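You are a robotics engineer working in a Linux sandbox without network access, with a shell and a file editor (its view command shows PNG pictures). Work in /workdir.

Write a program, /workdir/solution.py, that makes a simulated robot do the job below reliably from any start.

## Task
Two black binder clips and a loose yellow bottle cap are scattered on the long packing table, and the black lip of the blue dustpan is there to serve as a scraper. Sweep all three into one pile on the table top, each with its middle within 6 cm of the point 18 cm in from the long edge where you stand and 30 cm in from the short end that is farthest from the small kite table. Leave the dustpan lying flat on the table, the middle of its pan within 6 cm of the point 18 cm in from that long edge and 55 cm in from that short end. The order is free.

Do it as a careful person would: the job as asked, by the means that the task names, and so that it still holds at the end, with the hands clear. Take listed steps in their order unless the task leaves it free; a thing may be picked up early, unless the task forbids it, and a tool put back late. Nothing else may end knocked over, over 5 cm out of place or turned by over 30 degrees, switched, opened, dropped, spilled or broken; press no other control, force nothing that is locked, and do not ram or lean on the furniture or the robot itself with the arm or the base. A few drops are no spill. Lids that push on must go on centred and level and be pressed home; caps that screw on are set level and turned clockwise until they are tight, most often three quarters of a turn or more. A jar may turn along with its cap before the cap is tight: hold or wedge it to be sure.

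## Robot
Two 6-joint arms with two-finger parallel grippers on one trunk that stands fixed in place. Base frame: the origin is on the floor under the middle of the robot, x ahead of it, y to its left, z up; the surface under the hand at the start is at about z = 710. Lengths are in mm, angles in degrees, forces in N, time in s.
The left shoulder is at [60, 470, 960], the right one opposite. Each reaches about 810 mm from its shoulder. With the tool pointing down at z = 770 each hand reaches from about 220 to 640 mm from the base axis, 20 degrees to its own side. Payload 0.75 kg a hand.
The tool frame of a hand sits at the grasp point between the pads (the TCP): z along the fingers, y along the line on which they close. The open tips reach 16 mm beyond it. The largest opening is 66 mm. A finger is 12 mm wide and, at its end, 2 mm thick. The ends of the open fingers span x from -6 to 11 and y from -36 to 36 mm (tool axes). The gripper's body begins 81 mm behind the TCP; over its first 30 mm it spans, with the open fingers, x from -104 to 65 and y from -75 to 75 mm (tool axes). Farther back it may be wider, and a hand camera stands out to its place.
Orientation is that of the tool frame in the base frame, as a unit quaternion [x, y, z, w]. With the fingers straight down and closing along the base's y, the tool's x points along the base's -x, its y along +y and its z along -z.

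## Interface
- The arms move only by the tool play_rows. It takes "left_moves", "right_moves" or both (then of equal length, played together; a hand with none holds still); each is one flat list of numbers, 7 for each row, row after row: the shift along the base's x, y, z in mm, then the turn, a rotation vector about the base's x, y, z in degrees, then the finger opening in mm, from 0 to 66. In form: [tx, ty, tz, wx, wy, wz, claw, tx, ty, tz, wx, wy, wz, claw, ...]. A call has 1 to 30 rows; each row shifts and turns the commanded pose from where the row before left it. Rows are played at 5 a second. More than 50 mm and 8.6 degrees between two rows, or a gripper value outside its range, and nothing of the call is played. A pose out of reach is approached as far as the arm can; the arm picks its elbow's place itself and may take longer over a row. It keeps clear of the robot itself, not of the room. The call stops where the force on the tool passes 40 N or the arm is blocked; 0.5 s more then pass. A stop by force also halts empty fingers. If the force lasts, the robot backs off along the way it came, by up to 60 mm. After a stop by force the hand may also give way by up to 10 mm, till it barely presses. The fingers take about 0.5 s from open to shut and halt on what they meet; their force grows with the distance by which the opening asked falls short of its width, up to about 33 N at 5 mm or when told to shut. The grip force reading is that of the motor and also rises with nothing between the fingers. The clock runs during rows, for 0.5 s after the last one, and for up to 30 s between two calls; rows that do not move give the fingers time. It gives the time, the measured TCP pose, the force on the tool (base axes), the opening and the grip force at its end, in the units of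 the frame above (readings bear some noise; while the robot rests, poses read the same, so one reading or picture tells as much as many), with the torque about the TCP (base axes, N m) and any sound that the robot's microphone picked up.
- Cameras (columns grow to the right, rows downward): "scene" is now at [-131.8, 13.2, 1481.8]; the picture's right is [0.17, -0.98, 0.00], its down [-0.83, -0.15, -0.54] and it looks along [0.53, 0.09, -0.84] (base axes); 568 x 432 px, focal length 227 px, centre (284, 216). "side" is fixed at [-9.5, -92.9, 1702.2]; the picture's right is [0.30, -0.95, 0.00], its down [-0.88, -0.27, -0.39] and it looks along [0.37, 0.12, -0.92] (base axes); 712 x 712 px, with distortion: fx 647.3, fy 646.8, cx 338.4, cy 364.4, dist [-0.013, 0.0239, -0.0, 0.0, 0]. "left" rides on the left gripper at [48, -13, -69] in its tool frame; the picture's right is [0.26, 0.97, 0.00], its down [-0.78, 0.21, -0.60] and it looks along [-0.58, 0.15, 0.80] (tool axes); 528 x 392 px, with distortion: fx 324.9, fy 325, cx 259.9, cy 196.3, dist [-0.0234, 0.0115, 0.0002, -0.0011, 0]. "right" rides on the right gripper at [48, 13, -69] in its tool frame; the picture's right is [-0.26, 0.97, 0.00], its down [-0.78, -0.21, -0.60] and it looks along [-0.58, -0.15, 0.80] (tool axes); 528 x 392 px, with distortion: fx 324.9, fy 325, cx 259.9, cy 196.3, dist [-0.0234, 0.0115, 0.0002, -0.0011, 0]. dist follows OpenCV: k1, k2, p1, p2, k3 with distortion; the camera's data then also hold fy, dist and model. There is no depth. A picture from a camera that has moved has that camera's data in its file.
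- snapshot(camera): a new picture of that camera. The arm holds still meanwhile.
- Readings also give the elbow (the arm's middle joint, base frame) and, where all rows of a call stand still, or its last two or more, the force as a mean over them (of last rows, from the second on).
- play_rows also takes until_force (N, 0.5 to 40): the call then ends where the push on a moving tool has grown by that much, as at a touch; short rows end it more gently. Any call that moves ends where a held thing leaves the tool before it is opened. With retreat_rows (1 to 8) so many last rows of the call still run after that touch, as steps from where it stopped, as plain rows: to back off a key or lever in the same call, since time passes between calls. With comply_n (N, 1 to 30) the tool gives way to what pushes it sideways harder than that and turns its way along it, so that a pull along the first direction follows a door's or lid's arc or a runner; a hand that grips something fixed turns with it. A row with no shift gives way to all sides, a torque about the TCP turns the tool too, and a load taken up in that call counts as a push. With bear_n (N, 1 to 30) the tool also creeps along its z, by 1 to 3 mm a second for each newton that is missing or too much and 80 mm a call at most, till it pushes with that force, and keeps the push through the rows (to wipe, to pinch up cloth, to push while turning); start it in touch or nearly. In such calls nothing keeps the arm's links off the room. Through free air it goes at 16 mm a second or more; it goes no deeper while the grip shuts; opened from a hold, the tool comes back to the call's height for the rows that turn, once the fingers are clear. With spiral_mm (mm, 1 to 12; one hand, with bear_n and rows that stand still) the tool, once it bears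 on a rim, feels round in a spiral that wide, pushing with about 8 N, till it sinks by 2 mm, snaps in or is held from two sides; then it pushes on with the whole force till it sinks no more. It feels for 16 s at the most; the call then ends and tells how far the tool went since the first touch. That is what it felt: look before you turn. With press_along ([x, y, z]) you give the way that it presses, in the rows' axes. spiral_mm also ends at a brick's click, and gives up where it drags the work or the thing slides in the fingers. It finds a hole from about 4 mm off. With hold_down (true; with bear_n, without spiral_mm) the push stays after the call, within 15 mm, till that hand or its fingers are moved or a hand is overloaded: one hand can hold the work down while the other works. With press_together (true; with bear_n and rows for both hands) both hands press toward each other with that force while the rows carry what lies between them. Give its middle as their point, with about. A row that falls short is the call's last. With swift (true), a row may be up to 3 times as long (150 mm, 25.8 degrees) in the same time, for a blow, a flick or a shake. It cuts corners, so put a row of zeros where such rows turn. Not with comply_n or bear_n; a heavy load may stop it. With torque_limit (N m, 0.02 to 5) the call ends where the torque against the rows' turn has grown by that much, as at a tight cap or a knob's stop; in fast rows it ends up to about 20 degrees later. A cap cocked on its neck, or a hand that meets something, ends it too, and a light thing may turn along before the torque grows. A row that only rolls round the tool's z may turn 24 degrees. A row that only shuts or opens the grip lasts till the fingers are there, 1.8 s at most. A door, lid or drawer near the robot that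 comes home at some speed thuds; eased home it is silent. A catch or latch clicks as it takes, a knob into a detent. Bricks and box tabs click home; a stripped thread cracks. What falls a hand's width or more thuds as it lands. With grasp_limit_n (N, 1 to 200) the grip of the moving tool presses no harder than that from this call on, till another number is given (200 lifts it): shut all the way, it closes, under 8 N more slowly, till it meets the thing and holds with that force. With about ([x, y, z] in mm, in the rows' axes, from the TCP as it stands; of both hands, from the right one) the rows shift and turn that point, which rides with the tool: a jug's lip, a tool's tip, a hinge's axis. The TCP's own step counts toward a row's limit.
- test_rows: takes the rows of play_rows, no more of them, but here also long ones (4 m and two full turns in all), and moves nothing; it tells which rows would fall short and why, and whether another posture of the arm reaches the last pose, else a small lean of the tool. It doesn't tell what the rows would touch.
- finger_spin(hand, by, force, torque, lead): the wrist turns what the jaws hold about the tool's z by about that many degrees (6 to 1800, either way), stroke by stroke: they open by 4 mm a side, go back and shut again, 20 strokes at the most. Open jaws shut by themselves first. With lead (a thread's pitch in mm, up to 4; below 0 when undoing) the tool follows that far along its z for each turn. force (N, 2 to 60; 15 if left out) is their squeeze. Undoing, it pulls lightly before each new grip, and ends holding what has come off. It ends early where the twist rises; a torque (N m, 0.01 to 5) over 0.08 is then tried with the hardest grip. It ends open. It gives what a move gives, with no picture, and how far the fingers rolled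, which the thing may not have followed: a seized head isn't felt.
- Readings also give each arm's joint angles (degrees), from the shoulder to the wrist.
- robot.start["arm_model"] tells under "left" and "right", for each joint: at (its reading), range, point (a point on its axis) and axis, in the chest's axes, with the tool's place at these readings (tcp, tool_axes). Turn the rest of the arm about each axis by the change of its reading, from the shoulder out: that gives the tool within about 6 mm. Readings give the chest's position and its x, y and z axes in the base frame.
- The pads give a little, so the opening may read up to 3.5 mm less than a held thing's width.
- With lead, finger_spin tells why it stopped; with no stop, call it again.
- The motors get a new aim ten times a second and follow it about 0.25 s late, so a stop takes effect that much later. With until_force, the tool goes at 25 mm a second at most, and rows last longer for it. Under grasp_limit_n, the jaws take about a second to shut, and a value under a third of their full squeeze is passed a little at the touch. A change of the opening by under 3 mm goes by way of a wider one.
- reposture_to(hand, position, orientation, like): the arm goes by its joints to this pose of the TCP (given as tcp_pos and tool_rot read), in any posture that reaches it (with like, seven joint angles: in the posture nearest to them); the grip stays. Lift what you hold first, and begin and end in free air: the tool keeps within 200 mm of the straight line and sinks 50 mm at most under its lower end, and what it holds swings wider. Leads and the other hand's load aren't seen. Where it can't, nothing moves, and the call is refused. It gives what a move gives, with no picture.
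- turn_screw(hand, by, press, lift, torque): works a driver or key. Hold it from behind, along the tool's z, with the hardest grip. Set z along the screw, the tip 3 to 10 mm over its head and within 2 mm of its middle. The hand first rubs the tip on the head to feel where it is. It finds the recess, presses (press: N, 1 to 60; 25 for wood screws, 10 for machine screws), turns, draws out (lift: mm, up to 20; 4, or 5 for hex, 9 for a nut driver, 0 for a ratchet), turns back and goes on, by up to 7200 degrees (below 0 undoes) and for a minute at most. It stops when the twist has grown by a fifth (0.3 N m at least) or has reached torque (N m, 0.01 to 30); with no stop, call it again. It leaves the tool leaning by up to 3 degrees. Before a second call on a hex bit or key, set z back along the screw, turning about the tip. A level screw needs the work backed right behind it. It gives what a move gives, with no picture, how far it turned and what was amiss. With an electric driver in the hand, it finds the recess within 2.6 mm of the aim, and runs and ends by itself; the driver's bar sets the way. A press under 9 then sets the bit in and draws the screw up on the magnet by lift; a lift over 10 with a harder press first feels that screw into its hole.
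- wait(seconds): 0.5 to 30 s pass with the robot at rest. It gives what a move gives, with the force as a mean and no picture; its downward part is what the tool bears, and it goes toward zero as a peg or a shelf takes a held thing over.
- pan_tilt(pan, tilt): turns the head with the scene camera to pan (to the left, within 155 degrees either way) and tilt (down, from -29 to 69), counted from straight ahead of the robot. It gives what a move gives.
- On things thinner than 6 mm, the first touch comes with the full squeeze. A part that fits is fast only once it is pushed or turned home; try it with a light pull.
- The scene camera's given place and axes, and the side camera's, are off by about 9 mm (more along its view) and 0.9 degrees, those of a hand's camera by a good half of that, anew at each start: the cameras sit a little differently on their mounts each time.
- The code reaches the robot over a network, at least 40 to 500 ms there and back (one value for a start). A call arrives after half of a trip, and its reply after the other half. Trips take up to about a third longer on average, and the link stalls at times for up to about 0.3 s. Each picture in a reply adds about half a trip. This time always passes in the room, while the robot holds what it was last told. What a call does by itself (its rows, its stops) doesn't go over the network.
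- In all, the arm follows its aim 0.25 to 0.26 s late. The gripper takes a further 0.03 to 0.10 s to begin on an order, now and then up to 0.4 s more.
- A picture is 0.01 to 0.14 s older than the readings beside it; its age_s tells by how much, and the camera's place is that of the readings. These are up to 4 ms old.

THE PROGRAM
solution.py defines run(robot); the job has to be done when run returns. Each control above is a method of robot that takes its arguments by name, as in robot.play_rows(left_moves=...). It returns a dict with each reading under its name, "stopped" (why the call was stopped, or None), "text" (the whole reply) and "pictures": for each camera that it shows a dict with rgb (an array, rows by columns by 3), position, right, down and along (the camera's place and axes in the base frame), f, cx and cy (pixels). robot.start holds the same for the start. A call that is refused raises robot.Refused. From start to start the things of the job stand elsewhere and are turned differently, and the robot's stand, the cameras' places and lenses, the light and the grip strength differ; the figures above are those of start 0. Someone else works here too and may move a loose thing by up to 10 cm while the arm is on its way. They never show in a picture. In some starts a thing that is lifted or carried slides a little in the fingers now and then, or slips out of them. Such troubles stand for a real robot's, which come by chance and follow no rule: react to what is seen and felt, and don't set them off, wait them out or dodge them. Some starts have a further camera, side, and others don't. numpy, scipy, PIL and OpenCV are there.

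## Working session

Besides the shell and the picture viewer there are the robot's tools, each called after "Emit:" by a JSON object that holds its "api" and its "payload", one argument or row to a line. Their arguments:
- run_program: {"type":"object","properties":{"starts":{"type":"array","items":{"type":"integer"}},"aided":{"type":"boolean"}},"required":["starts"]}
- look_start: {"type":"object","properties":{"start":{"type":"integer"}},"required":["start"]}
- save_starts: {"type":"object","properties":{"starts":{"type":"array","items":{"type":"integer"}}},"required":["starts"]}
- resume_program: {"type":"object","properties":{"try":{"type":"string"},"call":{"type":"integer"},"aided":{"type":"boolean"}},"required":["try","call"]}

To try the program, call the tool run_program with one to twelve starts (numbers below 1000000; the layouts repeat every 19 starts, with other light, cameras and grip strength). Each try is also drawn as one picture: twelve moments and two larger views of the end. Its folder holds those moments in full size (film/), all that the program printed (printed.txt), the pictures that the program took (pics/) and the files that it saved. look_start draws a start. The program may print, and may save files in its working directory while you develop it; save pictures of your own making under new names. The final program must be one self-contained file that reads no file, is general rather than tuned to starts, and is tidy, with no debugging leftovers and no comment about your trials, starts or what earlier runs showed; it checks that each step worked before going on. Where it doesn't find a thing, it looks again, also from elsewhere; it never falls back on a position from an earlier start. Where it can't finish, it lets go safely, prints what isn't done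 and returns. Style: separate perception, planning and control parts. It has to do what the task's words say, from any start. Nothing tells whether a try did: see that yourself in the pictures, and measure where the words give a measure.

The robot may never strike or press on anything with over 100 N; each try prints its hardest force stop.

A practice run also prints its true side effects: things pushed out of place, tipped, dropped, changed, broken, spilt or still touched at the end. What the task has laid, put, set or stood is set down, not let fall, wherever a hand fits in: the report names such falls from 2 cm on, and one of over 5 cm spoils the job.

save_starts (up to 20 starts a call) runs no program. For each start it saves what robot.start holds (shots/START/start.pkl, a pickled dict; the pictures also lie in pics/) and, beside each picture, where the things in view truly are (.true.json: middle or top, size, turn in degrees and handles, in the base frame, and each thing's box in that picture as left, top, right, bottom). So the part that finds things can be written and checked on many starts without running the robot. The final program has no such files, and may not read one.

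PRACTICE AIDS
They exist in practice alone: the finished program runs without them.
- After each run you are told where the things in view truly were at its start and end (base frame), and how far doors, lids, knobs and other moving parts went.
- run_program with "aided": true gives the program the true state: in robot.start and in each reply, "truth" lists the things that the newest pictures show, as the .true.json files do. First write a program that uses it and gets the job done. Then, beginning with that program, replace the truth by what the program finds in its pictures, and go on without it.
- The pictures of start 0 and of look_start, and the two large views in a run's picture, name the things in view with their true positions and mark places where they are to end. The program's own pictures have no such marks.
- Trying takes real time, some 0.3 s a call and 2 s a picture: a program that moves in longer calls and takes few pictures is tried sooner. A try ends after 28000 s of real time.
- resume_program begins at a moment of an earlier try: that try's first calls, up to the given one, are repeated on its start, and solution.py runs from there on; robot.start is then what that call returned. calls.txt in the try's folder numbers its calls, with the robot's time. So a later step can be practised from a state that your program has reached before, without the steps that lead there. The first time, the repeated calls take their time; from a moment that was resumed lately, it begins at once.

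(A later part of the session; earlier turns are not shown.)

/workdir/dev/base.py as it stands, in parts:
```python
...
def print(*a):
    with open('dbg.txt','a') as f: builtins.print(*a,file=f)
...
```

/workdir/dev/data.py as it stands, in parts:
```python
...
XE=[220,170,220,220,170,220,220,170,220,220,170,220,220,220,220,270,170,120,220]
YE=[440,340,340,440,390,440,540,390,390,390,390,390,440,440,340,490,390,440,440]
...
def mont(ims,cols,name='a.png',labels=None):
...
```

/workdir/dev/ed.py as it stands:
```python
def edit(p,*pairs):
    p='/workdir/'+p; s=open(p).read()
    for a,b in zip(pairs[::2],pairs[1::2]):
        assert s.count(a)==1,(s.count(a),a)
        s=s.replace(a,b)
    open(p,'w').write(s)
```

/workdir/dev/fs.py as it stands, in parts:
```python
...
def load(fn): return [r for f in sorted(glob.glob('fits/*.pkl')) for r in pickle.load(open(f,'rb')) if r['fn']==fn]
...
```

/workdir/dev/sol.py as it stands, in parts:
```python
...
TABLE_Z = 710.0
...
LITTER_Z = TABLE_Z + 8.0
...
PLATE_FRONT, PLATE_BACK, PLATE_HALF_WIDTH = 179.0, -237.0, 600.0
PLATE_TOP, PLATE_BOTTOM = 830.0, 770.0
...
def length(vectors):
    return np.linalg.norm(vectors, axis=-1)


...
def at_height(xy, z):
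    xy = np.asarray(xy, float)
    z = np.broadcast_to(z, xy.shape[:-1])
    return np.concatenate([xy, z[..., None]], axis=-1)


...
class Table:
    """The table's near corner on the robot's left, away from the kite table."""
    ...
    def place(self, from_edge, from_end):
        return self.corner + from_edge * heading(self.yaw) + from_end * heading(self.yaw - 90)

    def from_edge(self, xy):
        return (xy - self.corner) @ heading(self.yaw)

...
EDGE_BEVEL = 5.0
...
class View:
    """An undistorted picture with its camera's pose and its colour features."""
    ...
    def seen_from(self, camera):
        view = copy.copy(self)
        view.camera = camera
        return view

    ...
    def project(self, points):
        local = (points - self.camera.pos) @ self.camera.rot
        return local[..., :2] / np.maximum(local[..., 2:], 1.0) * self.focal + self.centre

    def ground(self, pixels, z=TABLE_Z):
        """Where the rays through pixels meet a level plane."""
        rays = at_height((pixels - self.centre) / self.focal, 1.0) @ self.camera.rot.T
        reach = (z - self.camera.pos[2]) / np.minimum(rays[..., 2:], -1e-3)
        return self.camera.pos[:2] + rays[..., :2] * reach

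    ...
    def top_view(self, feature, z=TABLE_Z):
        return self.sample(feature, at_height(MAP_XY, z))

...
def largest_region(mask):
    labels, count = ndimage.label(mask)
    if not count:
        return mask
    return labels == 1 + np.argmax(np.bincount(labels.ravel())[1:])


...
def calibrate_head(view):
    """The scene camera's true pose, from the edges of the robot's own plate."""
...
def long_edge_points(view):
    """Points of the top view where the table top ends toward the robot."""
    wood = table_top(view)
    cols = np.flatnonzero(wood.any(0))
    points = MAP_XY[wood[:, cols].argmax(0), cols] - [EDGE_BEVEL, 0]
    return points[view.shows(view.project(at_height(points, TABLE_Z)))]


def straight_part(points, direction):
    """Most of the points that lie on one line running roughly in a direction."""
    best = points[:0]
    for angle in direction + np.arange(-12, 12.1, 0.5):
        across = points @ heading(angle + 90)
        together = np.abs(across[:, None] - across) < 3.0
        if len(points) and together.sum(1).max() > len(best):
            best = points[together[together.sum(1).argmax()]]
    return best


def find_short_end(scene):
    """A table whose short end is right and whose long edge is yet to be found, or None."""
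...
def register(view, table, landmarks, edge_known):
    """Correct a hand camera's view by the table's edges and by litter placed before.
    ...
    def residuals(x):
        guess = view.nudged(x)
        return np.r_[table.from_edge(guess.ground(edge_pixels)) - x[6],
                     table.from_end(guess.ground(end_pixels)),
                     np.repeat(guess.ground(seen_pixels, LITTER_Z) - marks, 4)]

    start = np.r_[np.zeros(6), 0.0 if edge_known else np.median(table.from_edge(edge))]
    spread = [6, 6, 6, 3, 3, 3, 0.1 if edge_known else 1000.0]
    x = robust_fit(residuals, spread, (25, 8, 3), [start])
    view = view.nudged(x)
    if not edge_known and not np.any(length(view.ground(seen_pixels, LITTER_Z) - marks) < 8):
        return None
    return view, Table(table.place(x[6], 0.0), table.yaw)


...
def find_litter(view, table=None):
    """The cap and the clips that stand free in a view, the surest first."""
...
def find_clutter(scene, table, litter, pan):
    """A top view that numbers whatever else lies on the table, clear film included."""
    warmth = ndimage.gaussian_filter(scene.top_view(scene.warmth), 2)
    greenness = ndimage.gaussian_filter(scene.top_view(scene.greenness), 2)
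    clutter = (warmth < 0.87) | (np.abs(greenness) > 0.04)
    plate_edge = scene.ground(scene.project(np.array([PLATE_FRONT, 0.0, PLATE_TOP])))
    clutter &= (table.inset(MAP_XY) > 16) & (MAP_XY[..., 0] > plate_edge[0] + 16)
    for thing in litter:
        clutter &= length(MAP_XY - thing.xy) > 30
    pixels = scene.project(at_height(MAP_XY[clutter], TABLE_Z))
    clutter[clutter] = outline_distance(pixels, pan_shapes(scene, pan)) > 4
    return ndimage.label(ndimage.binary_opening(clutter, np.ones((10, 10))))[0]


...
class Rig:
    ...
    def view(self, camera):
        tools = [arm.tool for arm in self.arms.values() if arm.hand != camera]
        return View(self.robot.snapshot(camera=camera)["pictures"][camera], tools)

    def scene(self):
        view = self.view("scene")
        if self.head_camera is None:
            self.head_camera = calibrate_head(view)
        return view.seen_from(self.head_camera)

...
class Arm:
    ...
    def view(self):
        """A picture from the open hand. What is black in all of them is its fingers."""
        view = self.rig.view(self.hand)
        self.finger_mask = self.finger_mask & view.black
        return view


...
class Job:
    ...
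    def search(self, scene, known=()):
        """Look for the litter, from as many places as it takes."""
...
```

Emit:
{"api": "run_program", "payload": {
  "starts": [17,112,3817,5717,7617,9517,190017,1,16,0,6,15],
  "aided": true
}}

```text
start 17: the program ran to its end; ended at 22 s after 16 calls; force stops 0; side effects: none; picture: runs/025_start17/film.png
truly, at the start (base frame, mm): binder clip middle [335.0, 320.0, 718.0], turned 134.0 degrees; packing table front top [250.0, -310.0, 710.0], turned -90.0 degrees; binder clip middle [403.0, 6.0, 718.0], turned -74.0 degrees; lid middle [220.0, 30.0, 717.0], turned -90.0 degrees; dustpan middle [310.0, -318.0, 742.0], turned 90.0 degrees; kite sleeve middle [770.0, 200.0, 712.0], its own corners [[390.0, 226.0, 710.0], [390.0, 174.0, 710.0], [1130.0, 174.0, 713.0], [1130.0, 226.0, 713.0]], 100% lying open; kite sleeve middle [782.0, 292.0, 712.0], its own corners [[402.0, 318.0, 710.0], [402.0, 266.0, 710.0], [1142.0, 266.0, 713.0], [1142.0, 318.0, 713.0]], 100% lying open; kite sleeve middle [794.0, 384.0, 712.0], its own corners [[414.0, 410.0, 710.0], [414.0, 358.0, 710.0], [1154.0, 358.0, 713.0], [1154.0, 410.0, 713.0]], 100% lying open
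truly, at the end (base frame, mm): binder clip middle [335.0, 320.0, 718.0], turned 134.0 degrees; packing table front top [250.0, -310.0, 710.0], turned -90.0 degrees; binder clip middle [403.0, 6.0, 718.0], turned -74.0 degrees; lid middle [220.0, 30.0, 717.0], turned -90.0 degrees; dustpan middle [310.0, -318.0, 742.0], turned 90.0 degrees

start 112: the program ran to its end; ended at 21 s after 16 calls; force stops 0; side effects: none; picture: runs/025_start112/film.png
truly, at the start (base frame, mm): binder clip middle [335.0, 320.0, 718.0], turned 133.0 degrees; packing table front top [250.0, -310.0, 710.0], turned -90.0 degrees; binder clip middle [403.0, 6.0, 718.0], turned -74.0 degrees; lid middle [220.0, 30.0, 717.0], turned -90.0 degrees; dustpan middle [310.0, -318.0, 742.0], turned 90.0 degrees
truly, at the end (base frame, mm): binder clip middle [335.0, 320.0, 718.0], turned 133.0 degrees; packing table front top [250.0, -310.0, 710.0], turned -90.0 degrees; binder clip middle [403.0, 6.0, 718.0], turned -74.0 degrees; lid middle [220.0, 30.0, 717.0], turned -90.0 degrees; dustpan middle [310.0, -318.0, 742.0], turned 90.0 degrees

start 3817: the program ran to its end; ended at 18 s after 16 calls; force stops 0; side effects: none; picture: runs/025_start3817/film.png
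truly, at the start (base frame, mm): binder clip middle [335.0, 320.0, 718.0], turned 133.0 degrees; packing table front top [250.0, -310.0, 710.0], turned -90.0 degrees; binder clip middle [403.0, 6.0, 718.0], turned -74.0 degrees; lid middle [220.0, 30.0, 717.0], turned -90.0 degrees; dustpan middle [310.0, -318.0, 742.0], turned 90.0 degrees
truly, at the end (base frame, mm): binder clip middle [335.0, 320.0, 718.0], turned 133.0 degrees; packing table front top [250.0, -310.0, 710.0], turned -90.0 degrees; binder clip middle [403.0, 6.0, 718.0], turned -74.0 degrees; lid middle [220.0, 30.0, 717.0], turned -90.0 degrees; dustpan middle [310.0, -318.0, 742.0], turned 90.0 degrees

start 5717: the program ran to its end; ended at 19 s after 16 calls; force stops 0; side effects: none; picture: runs/025_start5717/film.png
truly, at the start (base frame, mm): binder clip middle [335.0, 320.0, 718.0], turned 133.0 degrees; packing table front top [250.0, -310.0, 710.0], turned -90.0 degrees; binder clip middle [403.0, 6.0, 718.0], turned -74.0 degrees; lid middle [220.0, 30.0, 717.0], turned -90.0 degrees; dustpan middle [310.0, -318.0, 742.0], turned 90.0 degrees
truly, at the end (base frame, mm): binder clip middle [335.0, 320.0, 718.0], turned 133.0 degrees; packing table front top [250.0, -310.0, 710.0], turned -90.0 degrees; binder clip middle [403.0, 6.0, 718.0], turned -74.0 degrees; lid middle [220.0, 30.0, 717.0], turned -90.0 degrees; dustpan middle [310.0, -318.0, 742.0], turned 90.0 degrees

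start 7617: the program ran to its end; ended at 27 s after 16 calls; force stops 0; side effects: none; picture: runs/025_start7617/film.png
truly, at the start (base frame, mm): binder clip middle [335.0, 320.0, 718.0], turned 133.0 degrees; packing table front top [250.0, -310.0, 710.0], turned -90.0 degrees; binder clip middle [403.0, 6.0, 718.0], turned -74.0 degrees; lid middle [220.0, 30.0, 717.0], turned -90.0 degrees; dustpan middle [310.0, -318.0, 742.0], turned 90.0 degrees; kite sleeve middle [770.0, 200.0, 712.0], its own corners [[390.0, 226.0, 710.0], [390.0, 174.0, 710.0], [1130.0, 174.0, 713.0], [1130.0, 226.0, 713.0]], 100% lying open
truly, at the end (base frame, mm): binder clip middle [335.0, 320.0, 718.0], turned 133.0 degrees; packing table front top [250.0, -310.0, 710.0], turned -90.0 degrees; binder clip middle [403.0, 6.0, 718.0], turned -74.0 degrees; lid middle [220.0, 30.0, 717.0], turned -90.0 degrees; dustpan middle [310.0, -318.0, 742.0], turned 90.0 degrees

start 9517: the program ran to its end; ended at 20 s after 16 calls; force stops 0; side effects: none; picture: runs/025_start9517/film.png
truly, at the start (base frame, mm): binder clip middle [335.0, 320.0, 718.0], turned 133.0 degrees; packing table front top [250.0, -310.0, 710.0], turned -90.0 degrees; binder clip middle [403.0, 6.0, 718.0], turned -74.0 degrees; lid middle [220.0, 30.0, 717.0], turned -90.0 degrees; dustpan middle [310.0, -318.0, 742.0], turned 90.0 degrees
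truly, at the end (base frame, mm): binder clip middle [335.0, 320.0, 718.0], turned 133.0 degrees; packing table front top [250.0, -310.0, 710.0], turned -90.0 degrees; binder clip middle [403.0, 6.0, 718.0], turned -74.0 degrees; lid middle [220.0, 30.0, 717.0], turned -90.0 degrees; dustpan middle [310.0, -318.0, 742.0], turned 90.0 degrees

start 190017: the program ran to its end; ended at 19 s after 16 calls; force stops 0; side effects: none; picture: runs/025_start190017/film.png
truly, at the start (base frame, mm): binder clip middle [335.0, 320.0, 718.0], turned 134.0 degrees; packing table front top [250.0, -310.0, 710.0], turned -90.0 degrees; binder clip middle [403.0, 6.0, 718.0], turned -74.0 degrees; lid middle [220.0, 30.0, 717.0], turned -90.0 degrees; dustpan middle [310.0, -318.0, 742.0], turned 90.0 degrees
truly, at the end (base frame, mm): binder clip middle [335.0, 320.0, 718.0], turned 134.0 degrees; packing table front top [250.0, -310.0, 710.0], turned -90.0 degrees; binder clip middle [403.0, 6.0, 718.0], turned -74.0 degrees; lid middle [220.0, 30.0, 717.0], turned -90.0 degrees; dustpan middle [310.0, -318.0, 742.0], turned 90.0 degrees

start 1: the program ran to its end; ended at 21 s after 16 calls; force stops 0; side effects: none; picture: runs/025_start1/film.png
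truly, at the start (base frame, mm): binder clip middle [241.0, 77.0, 718.0], turned -7.0 degrees; packing table front top [300.0, -410.0, 710.0], turned -90.0 degrees; binder clip middle [473.0, -76.0, 718.0], turned -43.0 degrees; lid middle [270.0, -70.0, 717.0], turned -90.0 degrees; dustpan middle [405.0, -322.0, 742.0], turned -88.0 degrees
truly, at the end (base frame, mm): binder clip middle [241.0, 77.0, 718.0], turned -7.0 degrees; packing table front top [300.0, -410.0, 710.0], turned -90.0 degrees; binder clip middle [473.0, -76.0, 718.0], turned -43.0 degrees; lid middle [270.0, -70.0, 717.0], turned -90.0 degrees; dustpan middle [405.0, -322.0, 742.0], turned -88.0 degrees

start 16: the program ran to its end; ended at 19 s after 16 calls; force stops 0; side effects: none; picture: runs/025_start16/film.png
truly, at the start (base frame, mm): binder clip middle [252.0, 314.0, 718.0], turned 153.0 degrees; packing table front top [300.0, -360.0, 710.0], turned -90.0 degrees; binder clip middle [494.0, 98.0, 718.0], turned 104.0 degrees; lid middle [270.0, -20.0, 717.0], turned -90.0 degrees; dustpan middle [309.0, -394.0, 742.0], turned 90.0 degrees
truly, at the end (base frame, mm): binder clip middle [252.0, 314.0, 718.0], turned 153.0 degrees; packing table front top [300.0, -360.0, 710.0], turned -90.0 degrees; binder clip middle [494.0, 98.0, 718.0], turned 104.0 degrees; lid middle [270.0, -20.0, 717.0], turned -90.0 degrees; dustpan middle [309.0, -394.0, 742.0], turned 90.0 degrees

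start 0: the program ran to its end; ended at 23 s after 16 calls; force stops 0; side effects: none; picture: runs/025_start0/film.png
truly, at the start (base frame, mm): binder clip middle [359.0, 332.0, 718.0], turned 10.0 degrees; packing table front top [350.0, -310.0, 710.0], turned -90.0 degrees; binder clip middle [484.0, 26.0, 718.0], turned 141.0 degrees; lid middle [320.0, 30.0, 717.0], turned -90.0 degrees; dustpan middle [370.0, -261.0, 742.0], turned 4.0 degrees
truly, at the end (base frame, mm): binder clip middle [359.0, 332.0, 718.0], turned 10.0 degrees; packing table front top [350.0, -310.0, 710.0], turned -90.0 degrees; binder clip middle [484.0, 26.0, 718.0], turned 141.0 degrees; lid middle [320.0, 30.0, 717.0], turned -90.0 degrees; dustpan middle [370.0, -261.0, 742.0], turned 4.0 degrees

start 6: the program ran to its end; ended at 21 s after 16 calls; force stops 0; side effects: none; picture: runs/025_start6/film.png
truly, at the start (base frame, mm): binder clip middle [314.0, 371.0, 718.0], turned 152.0 degrees; packing table front top [350.0, -210.0, 710.0], turned -90.0 degrees; binder clip middle [545.0, 71.0, 718.0], turned 111.0 degrees; lid middle [320.0, 130.0, 717.0], turned -90.0 degrees; dustpan middle [365.0, -252.0, 742.0], turned 0.0 degrees
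truly, at the end (base frame, mm): binder clip middle [314.0, 371.0, 718.0], turned 152.0 degrees; packing table front top [350.0, -210.0, 710.0], turned -90.0 degrees; binder clip middle [545.0, 71.0, 718.0], turned 111.0 degrees; lid middle [320.0, 130.0, 717.0], turned -90.0 degrees; dustpan middle [365.0, -252.0, 742.0], turned 0.0 degrees

start 15: the program ran to its end; ended at 20 s after 16 calls; force stops 0; side effects: none; picture: runs/025_start15/film.png
truly, at the start (base frame, mm): binder clip middle [320.0, 249.0, 718.0], turned -121.0 degrees; packing table front top [400.0, -260.0, 710.0], turned -90.0 degrees; binder clip middle [544.0, 106.0, 718.0], turned 41.0 degrees; lid middle [370.0, 80.0, 717.0], turned -90.0 degrees; dustpan middle [439.0, -210.0, 742.0], turned 1.0 degrees
truly, at the end (base frame, mm): binder clip middle [320.0, 249.0, 718.0], turned -121.0 degrees; packing table front top [400.0, -260.0, 710.0], turned -90.0 degrees; binder clip middle [544.0, 106.0, 718.0], turned 41.0 degrees; lid middle [370.0, 80.0, 717.0], turned -90.0 degrees; dustpan middle [439.0, -210.0, 742.0], turned 1.0 degrees
```

```bash
cd /workdir && cp dev/solution_v5_plain.py solution.py && cd dev && python - <<'E'
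from sol import *
from data import *
ims=[];lab=[]
for s,ks in ((17,('left_0','left_1','left_2')),(7617,('left_0','left_1','right_0'))):
    D=pickle.load(open(f'../runs/025_start{s}/low.pkl','rb'))
    for k in ks:
        v=View(D[k]); im=np.array(D[k]['rgb'],np.uint8)
        for p in v.project(at_height(long_edge_points(v)+[EDGE_BEVEL,0],TABLE_Z))[::4]: cv2.circle(im,tuple(int(a) for a in p),1,(255,0,0),-1)
        ims.append(im); lab.append(f'{s} {k}')
mont(ims,3,'low.png',lab)
E
```

```text
(no output)
```

View /workdir/pics/low.png

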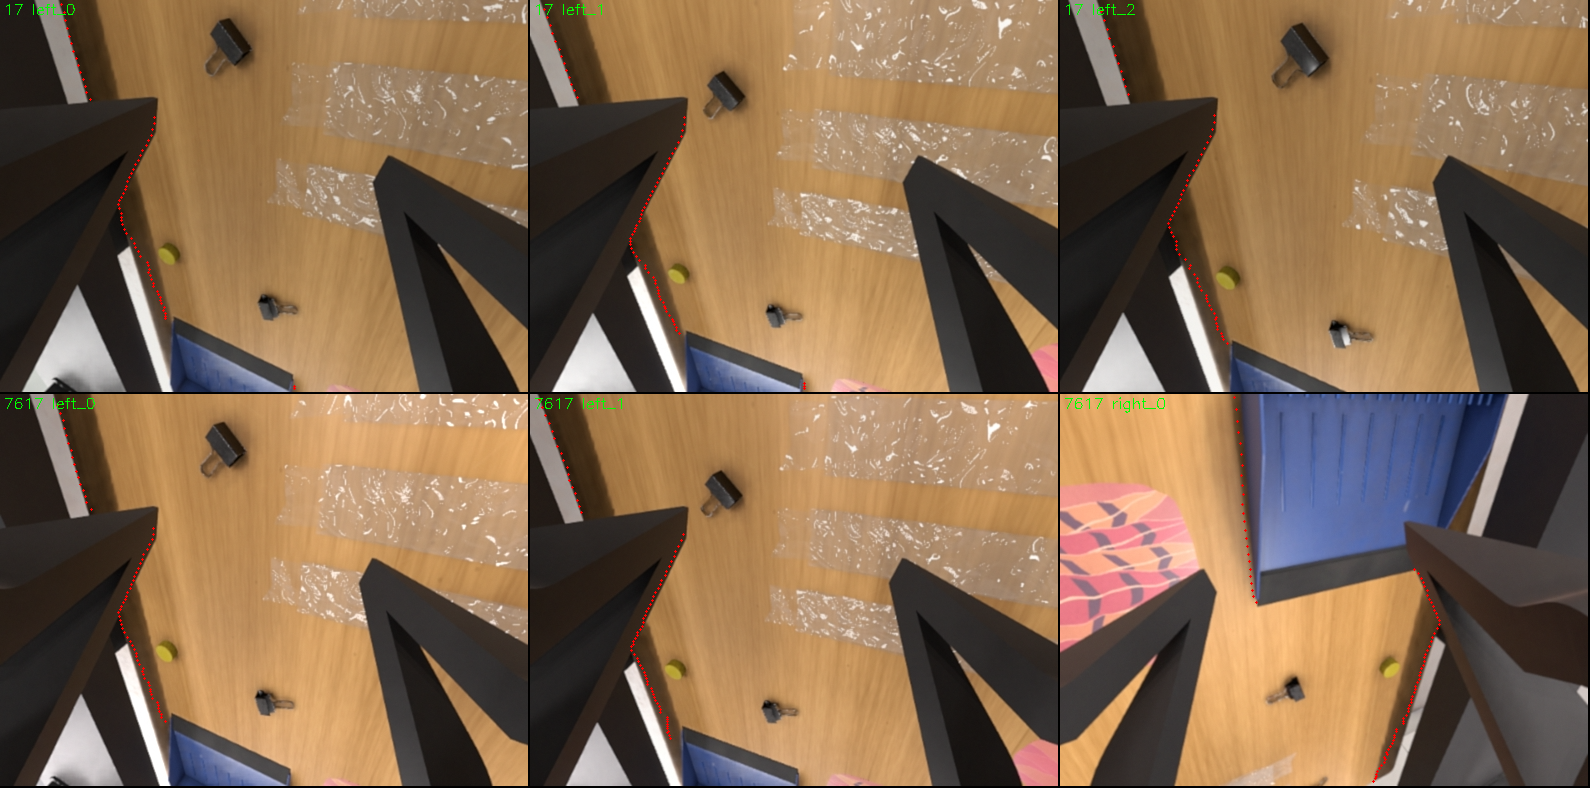

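```bash
cd /workdir && python - <<'E'
import sys; sys.path.insert(0,'dev')
from ed import edit
edit('src/10_perception.py',
'''def straight_part(points, direction):''',
'''def plate_horizon(view):
    """The x from which on the robot's plate leaves a camera's view of the table free."""
    x, _, z = view.camera.pos
    return max(x + (PLATE_FRONT - x) * (z - TABLE_Z) / (z - rim)
               for rim in (PLATE_TOP, PLATE_BOTTOM))


def straight_part(points, direction):''',
'''        return np.r_[table.from_edge(guess.ground(edge_pixels)) - x[6],
''','''        limit = guess.ground(edge_pixels)
        from_horizon = limit[:, 0] + EDGE_BEVEL - plate_horizon(guess)
        return np.r_[np.minimum(table.from_edge(limit) - x[6], from_horizon),
''',
'''    if not edge_known and not np.any(length(view.ground(seen_pixels, LITTER_Z) - marks) < 8):
        return None
    return view, Table(table.place(x[6], 0.0), table.yaw)
''','''    anchored = np.any(length(view.ground(seen_pixels, LITTER_Z) - marks) < 8)
    edge_shows = np.median(view.ground(edge_pixels)[:, 0]) > plate_horizon(view) + 12
    if edge_known or (anchored and edge_shows):
        return view, Table(table.place(x[6], 0.0), table.yaw)
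    return None
''',
'''    plate_edge = scene.ground(scene.project(np.array([PLATE_FRONT, 0.0, PLATE_TOP])))
''','',"plate_edge[0] + 16","plate_horizon(scene) + 16")
E
cat src/[0-9]*.py > dev/sol.py; cd dev; cat > low.py <<'E'
import sol,sys,re,collections
from sol import *
from data import *
from multiprocessing import Pool
np.set_printoptions(suppress=True,precision=1,linewidth=200)
if len(sys.argv)>1:
    w,c=map(float,sys.argv[1:3])
    def tt(view):
        wood = (view.chroma > 0.5) | ((view.warmth > w) & (view.chroma > c))
        return largest_region(ndimage.binary_opening(view.top_view(wood) > 0.5, iterations=2))
    sol.table_top=tt
def one(d):
    k=int(re.search(r'start(\d+)',d)[1])%19
    if '025' in d: D=pickle.load(open(d+'/low.pkl','rb'))
    else:
        sn=[l for l in pickle.load(open(d+'/log.pkl','rb')) if l[0]=='snapshot']; D=dict(scene=sn[0][2]['pictures']['scene'],left_park=sn[1][2]['pictures']['left'])
    sc=View(D.pop('scene')); sc=sc.seen_from(calibrate_head(sc)); tb=find_short_end(sc); lit=find_litter(sc,tb); O=[]
    for n,p in D.items():
        r=register(View(p),tb,lit,False); r2=register(View(p),Table(tb.place(XE[k],0),tb.yaw),[t for t in lit if t.kind=='clip'],True)
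        cap=[t.xy for t in find_litter(r2[0]) if t.kind=='cap'] if r2 else []
        O.append(((n,XE[k]),np.r_[r[1].place(180,300)[0]-XE[k]-180 if r else np.nan,cap[0]-[XE[k]+100,YE[k]-410] if cap else [np.nan]*2]))
    return O
if __name__=='__main__':
    import warnings; warnings.simplefilter('ignore')
    with Pool(2) as p: O=sum(p.map(one,glob.glob('../runs/02[2345]*')),[])
    D=collections.defaultdict(list)
    for k,v in O: D[k].append(v)
    for k in sorted(D):
        a=np.array(D[k]); print(k,len(a),'found',(~np.isnan(a)).sum(0)[:2],'mean',np.nanmean(a,0),'min',np.nanmin(a,0),'max',np.nanmax(a,0))
E
python low.py; echo; python low.py 0.7 0.17
```

```text
('left_0', 120) 7 found [7 7] mean [ 13.7 -15.7  -7.6] min [ -4.8 -31.1 -16.3] max [41.8 -5.6 -0.3]
('left_0', 170) 2 found [2 2] mean [  9.8  -4.3 -11.8] min [  8.3  -5.1 -16.4] max [11.3 -3.4 -7.2]
('left_0', 220) 2 found [2 2] mean [ 6.7 -2.5 -7.3] min [  5.4  -3.  -10.3] max [ 8.  -2.1 -4.3]
('left_0', 270) 1 found [1 1] mean [ -0.8  -2.4 -13. ] min [ -0.8  -2.4 -13. ] max [ -0.8  -2.4 -13. ]
('left_1', 120) 7 found [7 7] mean [ 16.6 -16.8  -7.8] min [ -2.2 -26.2 -13.4] max [39.5 -5.8 -3.7]
('left_1', 170) 2 found [2 2] mean [10.6 -4.  -8.3] min [10.3 -4.2 -8.4] max [10.8 -3.8 -8.2]
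('left_1', 220) 2 found [2 2] mean [ 5.  -3.1 -2.9] min [ 4.3 -3.3 -4.9] max [ 5.8 -2.9 -1. ]
('left_1', 270) 1 found [1 1] mean [ -1.6  -2.1 -13.9] min [ -1.6  -2.1 -13.9] max [ -1.6  -2.1 -13.9]
('left_2', 120) 7 found [7 7] mean [ 12.3 -14.2  -8.9] min [ -3.  -30.3 -18.5] max [43.5 -5.1 -0.8]
('left_2', 170) 2 found [2 2] mean [ 9.3 -4.9 -5.1] min [  8.8  -6.8 -19.4] max [ 9.8 -3.   9.2]
('left_2', 220) 2 found [2 2] mean [ 6.7 -1.5 -8.8] min [  5.8  -2.4 -13.1] max [ 7.6 -0.7 -4.5]
('left_2', 270) 1 found [1 1] mean [  0.1  -1.7 -13.3] min [  0.1  -1.7 -13.3] max [  0.1  -1.7 -13.3]
('left_park', 120) 9 found [0 9] mean [ nan -2.3 -5.3] min [ nan -3.  -8.3] max [ nan -1.2 -2.7]
('left_park', 170) 12 found [12 12] mean [ 4.7 -1.1 -7.9] min [  2.1  -2.7 -13.4] max [ 6.1  1.  -5.1]
('left_park', 220) 25 found [25 25] mean [ 0.9  0.1 -6.2] min [ -1.6  -3.1 -16.7] max [2.8 2.6 4.7]
('left_park', 270) 2 found [2 2] mean [-2.3  1.6 -8.8] min [ -3.    0.8 -10.4] max [-1.7  2.5 -7.3]
('right_0', 120) 7 found [7 7] mean [ 6.3 -7.7 -2. ] min [ -1.  -11.   -6.8] max [25.  -5.8  5.8]
('right_0', 170) 2 found [2 2] mean [ 6.9 -2.5 -2.3] min [ 5.9 -3.1 -8.8] max [ 7.8 -1.8  4.1]
('right_0', 220) 2 found [1 2] mean [ 7.8  0.6 19.9] min [ 7.8 -1.8  5.7] max [ 7.8  2.9 34. ]
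('right_0', 270) 1 found [1 1] mean [-1.3 -0.1  5.9] min [-1.3 -0.1  5.9] max [-1.3 -0.1  5.9]
('right_park', 120) 7 found [0 7] mean [ nan -2.1  1.5] min [ nan -2.8 -2.2] max [ nan -1.4  6.8]
('right_park', 170) 2 found [1 2] mean [ 4.6  0.9 16.9] min [ 4.6  0.3 -1.8] max [ 4.6  1.5 35.5]
('right_park', 220) 2 found [2 2] mean [-2.4  3.7 31.4] min [-8.2  0.7  9.1] max [ 3.4  6.7 53.8]
('right_park', 270) 1 found [1 1] mean [-3.2  3.7  5.7] min [-3.2  3.7  5.7] max [-3.2  3.7  5.7]

('left_0', 120) 7 found [7 7] mean [  3.6 -11.  -11.8] min [ -5.1 -13.5 -14.1] max [  9.8 -10.1  -9.2]
('left_0', 170) 2 found [2 2] mean [ 10.2  -4.4 -12.2] min [  8.3  -5.4 -16.4] max [12.  -3.4 -8. ]
('left_0', 220) 2 found [2 2] mean [ 6.8 -2.6 -7.4] min [  5.7  -3.2 -10.1] max [ 7.9 -2.  -4.7]
('left_0', 270) 1 found [1 1] mean [ -0.9  -2.5 -13. ] min [ -0.9  -2.5 -13. ] max [ -0.9  -2.5 -13. ]
('left_1', 120) 7 found [7 7] mean [  3.9 -11.2 -12.2] min [ -3.2 -13.  -15.8] max [16.1 -9.3 -9.8]
('left_1', 170) 2 found [2 2] mean [11.1 -4.3 -8.6] min [10.9 -4.3 -8.9] max [11.3 -4.2 -8.3]
('left_1', 220) 2 found [2 2] mean [ 5.4 -3.3 -3.3] min [ 5.2 -3.4 -4.8] max [ 5.6 -3.2 -1.9]
('left_1', 270) 1 found [1 1] mean [ -1.9  -2.1 -13.9] min [ -1.9  -2.1 -13.9] max [ -1.9  -2.1 -13.9]
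('left_2', 120) 7 found [7 7] mean [  4.3 -10.9 -12.8] min [ -5.5 -14.7 -15.5] max [18.4 -4.1 -5.8]
('left_2', 170) 2 found [2 2] mean [ 9.5 -5.  -5.4] min [  9.4  -6.7 -19.9] max [ 9.6 -3.3  9.1]
('left_2', 220) 2 found [2 2] mean [ 7.5 -2.2 -8.9] min [  6.4  -2.9 -12.9] max [ 8.5 -1.4 -4.9]
('left_2', 270) 1 found [1 1] mean [ -0.9  -1.7 -13.4] min [ -0.9  -1.7 -13.4] max [ -0.9  -1.7 -13.4]
('left_park', 120) 9 found [0 9] mean [ nan -0.6 -4.3] min [ nan -1.2 -8. ] max [ nan  0.5 -2.1]
('left_park', 170) 12 found [12 12] mean [ 4.3 -0.8 -7.4] min [  2.   -2.4 -13.3] max [ 6.1  1.4 -4.8]
('left_park', 220) 25 found [25 25] mean [ 0.7  0.2 -6.1] min [ -1.6  -3.1 -17. ] max [2.7 2.7 5.7]
('left_park', 270) 2 found [2 2] mean [-2.4  1.8 -9. ] min [ -3.    0.8 -10.7] max [-1.8  2.7 -7.3]
('right_0', 120) 7 found [7 7] mean [ 0.4 -5.5 -2.9] min [-6.8 -6.7 -7.5] max [ 4.8 -3.8 -0.4]
('right_0', 170) 2 found [2 2] mean [ 6.6 -2.2 -2.9] min [ 5.9 -2.9 -9.1] max [ 7.2 -1.4  3.3]
('right_0', 220) 2 found [1 2] mean [ 7.6  0.9 20. ] min [ 7.6 -1.5  5.1] max [ 7.6  3.4 34.9]
('right_0', 270) 1 found [1 1] mean [-1.3 -0.1  5.9] min [-1.3 -0.1  5.9] max [-1.3 -0.1  5.9]
('right_park', 120) 7 found [0 7] mean [ nan -0.3  1. ] min [ nan -0.9 -2.9] max [nan 1.1 5.6]
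('right_park', 170) 2 found [1 2] mean [ 4.4  1.1 16.4] min [ 4.4  0.6 -1.8] max [ 4.4  1.6 34.6]
('right_park', 220) 2 found [2 2] mean [-2.5  3.9 31.7] min [-7.8  0.4  7.9] max [ 2.8  7.4 55.5]
('right_park', 270) 1 found [1 1] mean [-3.2  3.7  5.7] min [-3.2  3.7  5.7] max [-3.2  3.7  5.7]
```

```bash
cd /workdir/dev; for a in "0.7 0.12" "0.55 0.14" "0.45 0.17"; do echo $a; python low.py $a | grep "120)\|left_park\|left_0"; done; python - <<'E'
from sol import *
from data import *
np.set_printoptions(suppress=True,precision=2,linewidth=220)
for s in (17,112,3817,9517):
    v=View(pickle.load(open(f'../runs/025_start{s}/low.pkl','rb'))['left_0'])
    r=290; c=np.argmin(np.gradient(v.light[r,110:200]))+110
    print(s,c,'light',v.light[r,c-6:c+15:2],'\n   chroma',v.chroma[r,c-6:c+15:2],'\n   warmth',v.warmth[r,c-6:c+15:2])
E
```

```text
0.7 0.12
('left_0', 120) 7 found [7 7] mean [  3.6 -11.  -11.7] min [ -5.1 -12.9 -13.4] max [  9.4 -10.   -9.2]
('left_0', 170) 2 found [2 2] mean [ 10.2  -4.4 -12.2] min [  8.3  -5.4 -16.4] max [12.  -3.4 -8. ]
('left_0', 220) 2 found [2 2] mean [ 6.8 -2.6 -7.4] min [  5.7  -3.2 -10.1] max [ 7.9 -2.  -4.7]
('left_0', 270) 1 found [1 1] mean [ -0.9  -2.5 -13. ] min [ -0.9  -2.5 -13. ] max [ -0.9  -2.5 -13. ]
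('left_1', 120) 7 found [7 7] mean [  3.9 -11.2 -12.2] min [ -3.2 -13.  -15.8] max [16.1 -9.3 -9.8]
('left_2', 120) 7 found [7 7] mean [  4.3 -10.9 -12.8] min [ -5.5 -14.7 -15.5] max [18.4 -4.1 -5.8]
('left_park', 120) 9 found [0 9] mean [ nan -0.6 -4.3] min [ nan -1.2 -8. ] max [ nan  0.5 -2.1]
('left_park', 170) 12 found [12 12] mean [ 4.3 -0.9 -7.4] min [  2.   -2.7 -13.3] max [ 6.1  1.4 -4.8]
('left_park', 220) 25 found [25 25] mean [ 0.7  0.2 -6.1] min [ -1.6  -3.1 -17. ] max [2.7 2.7 5.7]
('left_park', 270) 2 found [2 2] mean [-2.4  1.8 -9. ] min [ -3.    0.8 -10.7] max [-1.8  2.7 -7.3]
('right_0', 120) 7 found [7 7] mean [ 0.2 -5.5 -2.9] min [-6.8 -6.7 -7.5] max [ 4.8 -3.8 -0.4]
('right_park', 120) 7 found [0 7] mean [ nan -0.3  1. ] min [ nan -0.9 -2.9] max [nan 1.1 5.6]
0.55 0.14
('left_0', 120) 7 found [7 7] mean [-2.3 -9.3 -9.8] min [ -7.8 -11.3 -12.2] max [ 1.8 -8.1 -8.2]
('left_0', 170) 2 found [2 2] mean [ 10.6  -4.7 -12.3] min [  9.6  -5.3 -17.1] max [11.6 -4.1 -7.5]
('left_0', 220) 2 found [2 2] mean [ 6.9 -2.6 -7.5] min [  6.   -3.2 -10.1] max [ 7.9 -2.  -4.8]
('left_0', 270) 1 found [1 1] mean [ -1.2  -2.4 -13. ] min [ -1.2  -2.4 -13. ] max [ -1.2  -2.4 -13. ]
('left_1', 120) 7 found [7 7] mean [ -0.7  -9.3 -10.3] min [ -6.5 -10.5 -11.9] max [ 5.5 -7.8 -9.3]
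('left_2', 120) 7 found [7 7] mean [ -2.   -8.6 -11.4] min [ -7.9 -10.1 -13.1] max [ 2.3 -7.9 -9.2]
('left_park', 120) 9 found [0 9] mean [ nan  6.1 -3.2] min [ nan  1.1 -9.4] max [ nan 39.7  6.3]
('left_park', 170) 12 found [11 12] mean [ 3.7  4.8 -5.4] min [  1.7  -2.  -13.8] max [ 5.2 63.4 10.5]
('left_park', 220) 25 found [25 25] mean [ 0.6  0.2 -6. ] min [ -1.7  -3.1 -18. ] max [2.8 2.7 6.3]
('left_park', 270) 2 found [2 2] mean [-2.6  1.9 -9. ] min [ -3.3   1.  -10.7] max [-2.   2.8 -7.2]
('right_0', 120) 7 found [7 7] mean [-2.7 -4.9 -2.2] min [-9.3 -6.2 -9.2] max [ 1.8 -2.2  3. ]
('right_park', 120) 7 found [0 7] mean [ nan 11.9 -3.9] min [  nan  -0.4 -12.3] max [ nan 42.3  1.4]
0.45 0.17
('left_0', 120) 7 found [7 7] mean [-4.3 -8.2 -8.9] min [ -9.6  -9.  -10.5] max [ 1.5 -7.2 -7.6]
('left_0', 170) 2 found [2 2] mean [ 10.7  -4.8 -12.3] min [ 10.4  -4.9 -17.7] max [10.9 -4.7 -7. ]
('left_0', 220) 2 found [2 2] mean [ 6.8 -2.4 -7.8] min [  5.5  -3.2 -11.1] max [ 8.  -1.7 -4.5]
('left_0', 270) 1 found [1 1] mean [ -1.6  -2.2 -13.1] min [ -1.6  -2.2 -13.1] max [ -1.6  -2.2 -13.1]
('left_1', 120) 7 found [7 7] mean [-2.9 -8.  -9.3] min [ -7.4  -8.8 -11.3] max [ 1.8 -7.  -7.6]
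('left_2', 120) 7 found [7 7] mean [-4.3 -7.5 -9.9] min [-10.1  -8.3 -11.7] max [ 0.2 -6.5 -7.9]
('left_park', 120) 9 found [0 9] mean [ nan  1.1 -4.7] min [ nan -1.1 -8.6] max [ nan  2.6 -2.1]
('left_park', 170) 12 found [12 12] mean [ 3.1 -0.3 -6.6] min [  1.1  -1.8 -13.7] max [ 4.4  1.8 -3.6]
('left_park', 220) 25 found [25 25] mean [ 0.3  0.4 -5.9] min [ -1.8  -2.8 -18. ] max [2.5 2.9 5.7]
('left_park', 270) 2 found [2 2] mean [-3.2  2.1 -9.3] min [ -3.5   1.  -11.3] max [-2.8  3.3 -7.3]
('right_0', 120) 7 found [7 7] mean [-4.1 -4.6 -1.9] min [-10.4  -6.1  -6.6] max [-0.3 -2.8  1. ]
('right_park', 120) 7 found [0 7] mean [ nan  5.3 -1.2] min [ nan -1.6 -6.4] max [ nan 39.   1.6]
17 143 light [1.45 1.47 1.4  0.94 0.57 0.5  0.49 0.49 0.48 0.48 0.49] 
   chroma [0.09 0.1  0.15 0.25 0.31 0.32 0.35 0.38 0.41 0.44 0.46] 
   warmth [0.05 0.05 0.08 0.22 0.45 0.55 0.62 0.68 0.76 0.83 0.87]
112 142 light [1.25 1.23 1.16 0.77 0.46 0.41 0.41 0.42 0.42 0.42 0.43] 
   chroma [0.07 0.08 0.12 0.22 0.29 0.33 0.36 0.38 0.4  0.41 0.44] 
   warmth [0.04 0.05 0.08 0.22 0.53 0.69 0.77 0.83 0.87 0.9  0.94]
3817 138 light [1.35 1.37 1.38 0.94 0.5  0.42 0.42 0.43 0.45 0.44 0.44] 
   chroma [0.03 0.02 0.05 0.17 0.27 0.31 0.34 0.36 0.38 0.41 0.42] 
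   warmth [0.02 0.01 0.03 0.14 0.45 0.61 0.68 0.71 0.75 0.83 0.86]
9517 136 light [1.47 1.47 1.43 1.07 0.59 0.48 0.46 0.46 0.45 0.45 0.46] 
   chroma [0.01 0.03 0.09 0.22 0.31 0.33 0.36 0.39 0.42 0.44 0.45] 
   warmth [0.01 0.02 0.05 0.16 0.44 0.58 0.67 0.76 0.83 0.89 0.9 ]
```

```bash
cd /workdir/dev; for a in "0.45 0.26" "0.4 0.22" "0.55 0.23"; do echo $a; python low.py $a | grep "120)\|_park"; done
```

```text
0.45 0.26
('left_0', 120) 7 found [7 7] mean [-4.5 -7.8 -8.2] min [ -9.1  -8.7 -10.5] max [ 1.3 -7.2 -5.6]
('left_1', 120) 7 found [7 7] mean [-2.6 -8.1 -9.4] min [ -7.   -9.1 -11.2] max [ 1.8 -7.1 -7.8]
('left_2', 120) 7 found [7 7] mean [ -3.7  -7.7 -10.1] min [ -9.8  -8.8 -12.1] max [ 0.8 -6.6 -8.1]
('left_park', 120) 9 found [0 9] mean [ nan -1.3 -5. ] min [ nan -1.7 -8.3] max [ nan -0.9 -2.5]
('left_park', 170) 12 found [12 12] mean [ 3.3 -0.3 -6.9] min [  1.   -1.8 -13.1] max [ 4.6  2.  -3.9]
('left_park', 220) 25 found [25 25] mean [ 0.4  0.3 -6. ] min [ -2.6  -3.  -18. ] max [2.7 3.4 5.7]
('left_park', 270) 2 found [2 2] mean [-3.   2.  -9.2] min [ -3.4   1.  -11. ] max [-2.6  3.  -7.3]
('right_0', 120) 7 found [7 7] mean [-1.6 -5.2 -2.2] min [-6.8 -6.6 -6.4] max [ 3.  -3.1  1.4]
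('right_park', 120) 7 found [0 7] mean [ nan -0.6  1.4] min [ nan -1.1 -2.3] max [nan 0.3 6.5]
('right_park', 170) 2 found [1 2] mean [ 2.6  2.2 16.1] min [ 2.6  1.3 -1.8] max [ 2.6  3.2 34. ]
('right_park', 220) 2 found [2 2] mean [-3.2  4.5 32.3] min [-8.5  1.   7.7] max [ 2.   8.  56.9]
('right_park', 270) 1 found [1 1] mean [-3.4  3.8  5.5] min [-3.4  3.8  5.5] max [-3.4  3.8  5.5]
0.4 0.22
('left_0', 120) 7 found [7 7] mean [-5.2 -7.7 -8.4] min [-10.3  -8.3  -9.9] max [ 0.6 -6.5 -7.4]
('left_1', 120) 7 found [7 7] mean [-3.7 -7.6 -8.7] min [ -8.   -8.6 -10.2] max [ 0.7 -6.9 -7.7]
('left_2', 120) 7 found [7 7] mean [-4.9 -7.  -9.4] min [-10.8  -7.9 -11.2] max [-0.2 -6.1 -7.6]
('left_park', 120) 9 found [0 9] mean [ nan -0.7 -4.7] min [ nan -1.2 -7.9] max [ nan  0.  -2.9]
('left_park', 170) 12 found [12 12] mean [ 3.  -0.1 -6.6] min [  0.8  -1.8 -13.1] max [ 4.7  2.1 -3.9]
('left_park', 220) 25 found [25 25] mean [ 0.2  0.4 -5.9] min [ -1.9  -2.8 -18. ] max [2.5 2.9 6.1]
('left_park', 270) 2 found [2 2] mean [-3.3  2.2 -9.3] min [ -3.6   1.1 -11.3] max [-3.   3.3 -7.4]
('right_0', 120) 7 found [7 7] mean [-3.7 -4.7 -1.8] min [-10.3  -6.   -6.9] max [ 1.  -2.5  3.9]
('right_park', 120) 7 found [0 7] mean [nan 0.1 1. ] min [ nan -0.6 -2.7] max [nan 1.  5.8]
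('right_park', 170) 2 found [1 2] mean [ 2.5  2.3 15.9] min [ 2.5  1.5 -2.2] max [ 2.5  3.2 33.9]
('right_park', 220) 2 found [2 2] mean [-3.5  4.4 30.1] min [-9.3  1.2  7.9] max [ 2.2  7.7 52.2]
('right_park', 270) 1 found [1 1] mean [-4.   4.2  5.8] min [-4.   4.2  5.8] max [-4.   4.2  5.8]
0.55 0.23
('left_0', 120) 7 found [7 7] mean [-2.6 -8.8 -9.3] min [ -8.1  -9.9 -11.5] max [ 2.2 -7.5 -7. ]
('left_1', 120) 7 found [7 7] mean [ -0.6  -9.1 -10.2] min [ -5.6 -10.1 -12.1] max [ 6.2 -7.6 -9.2]
('left_2', 120) 7 found [7 7] mean [ -1.9  -8.7 -11.3] min [ -7.9 -10.  -13. ] max [ 3.  -7.8 -9.4]
('left_park', 120) 9 found [0 9] mean [ nan -0.8 -5. ] min [ nan -1.2 -9.3] max [ nan  0.1 -2.5]
('left_park', 170) 12 found [12 12] mean [ 3.7 -0.6 -7.2] min [  1.2  -2.3 -13.7] max [ 5.1  1.5 -4.4]
('left_park', 220) 25 found [25 25] mean [ 0.5  0.2 -6. ] min [ -1.9  -3.1 -18. ] max [2.8 2.9 5.7]
('left_park', 270) 2 found [2 2] mean [-3.1  2.  -9.2] min [ -3.6   1.1 -11. ] max [-2.6  3.  -7.4]
('right_0', 120) 7 found [7 7] mean [-2.2 -5.1 -1.7] min [-8.3 -6.3 -6.7] max [ 2.  -3.5  2.6]
('right_park', 120) 7 found [0 7] mean [nan  0.  1.] min [ nan -0.5 -2.6] max [nan 1.  6.3]
('right_park', 170) 2 found [1 2] mean [ 3.3  1.8 14.4] min [ 3.3  1.5 -2.4] max [ 3.3  2.1 31.1]
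('right_park', 220) 2 found [2 2] mean [-2.5  3.9 31.7] min [-7.8  0.4  7.9] max [ 2.8  7.4 55.5]
('right_park', 270) 1 found [1 1] mean [-3.2  3.7  5.7] min [-3.2  3.7  5.7] max [-3.2  3.7  5.7]
```

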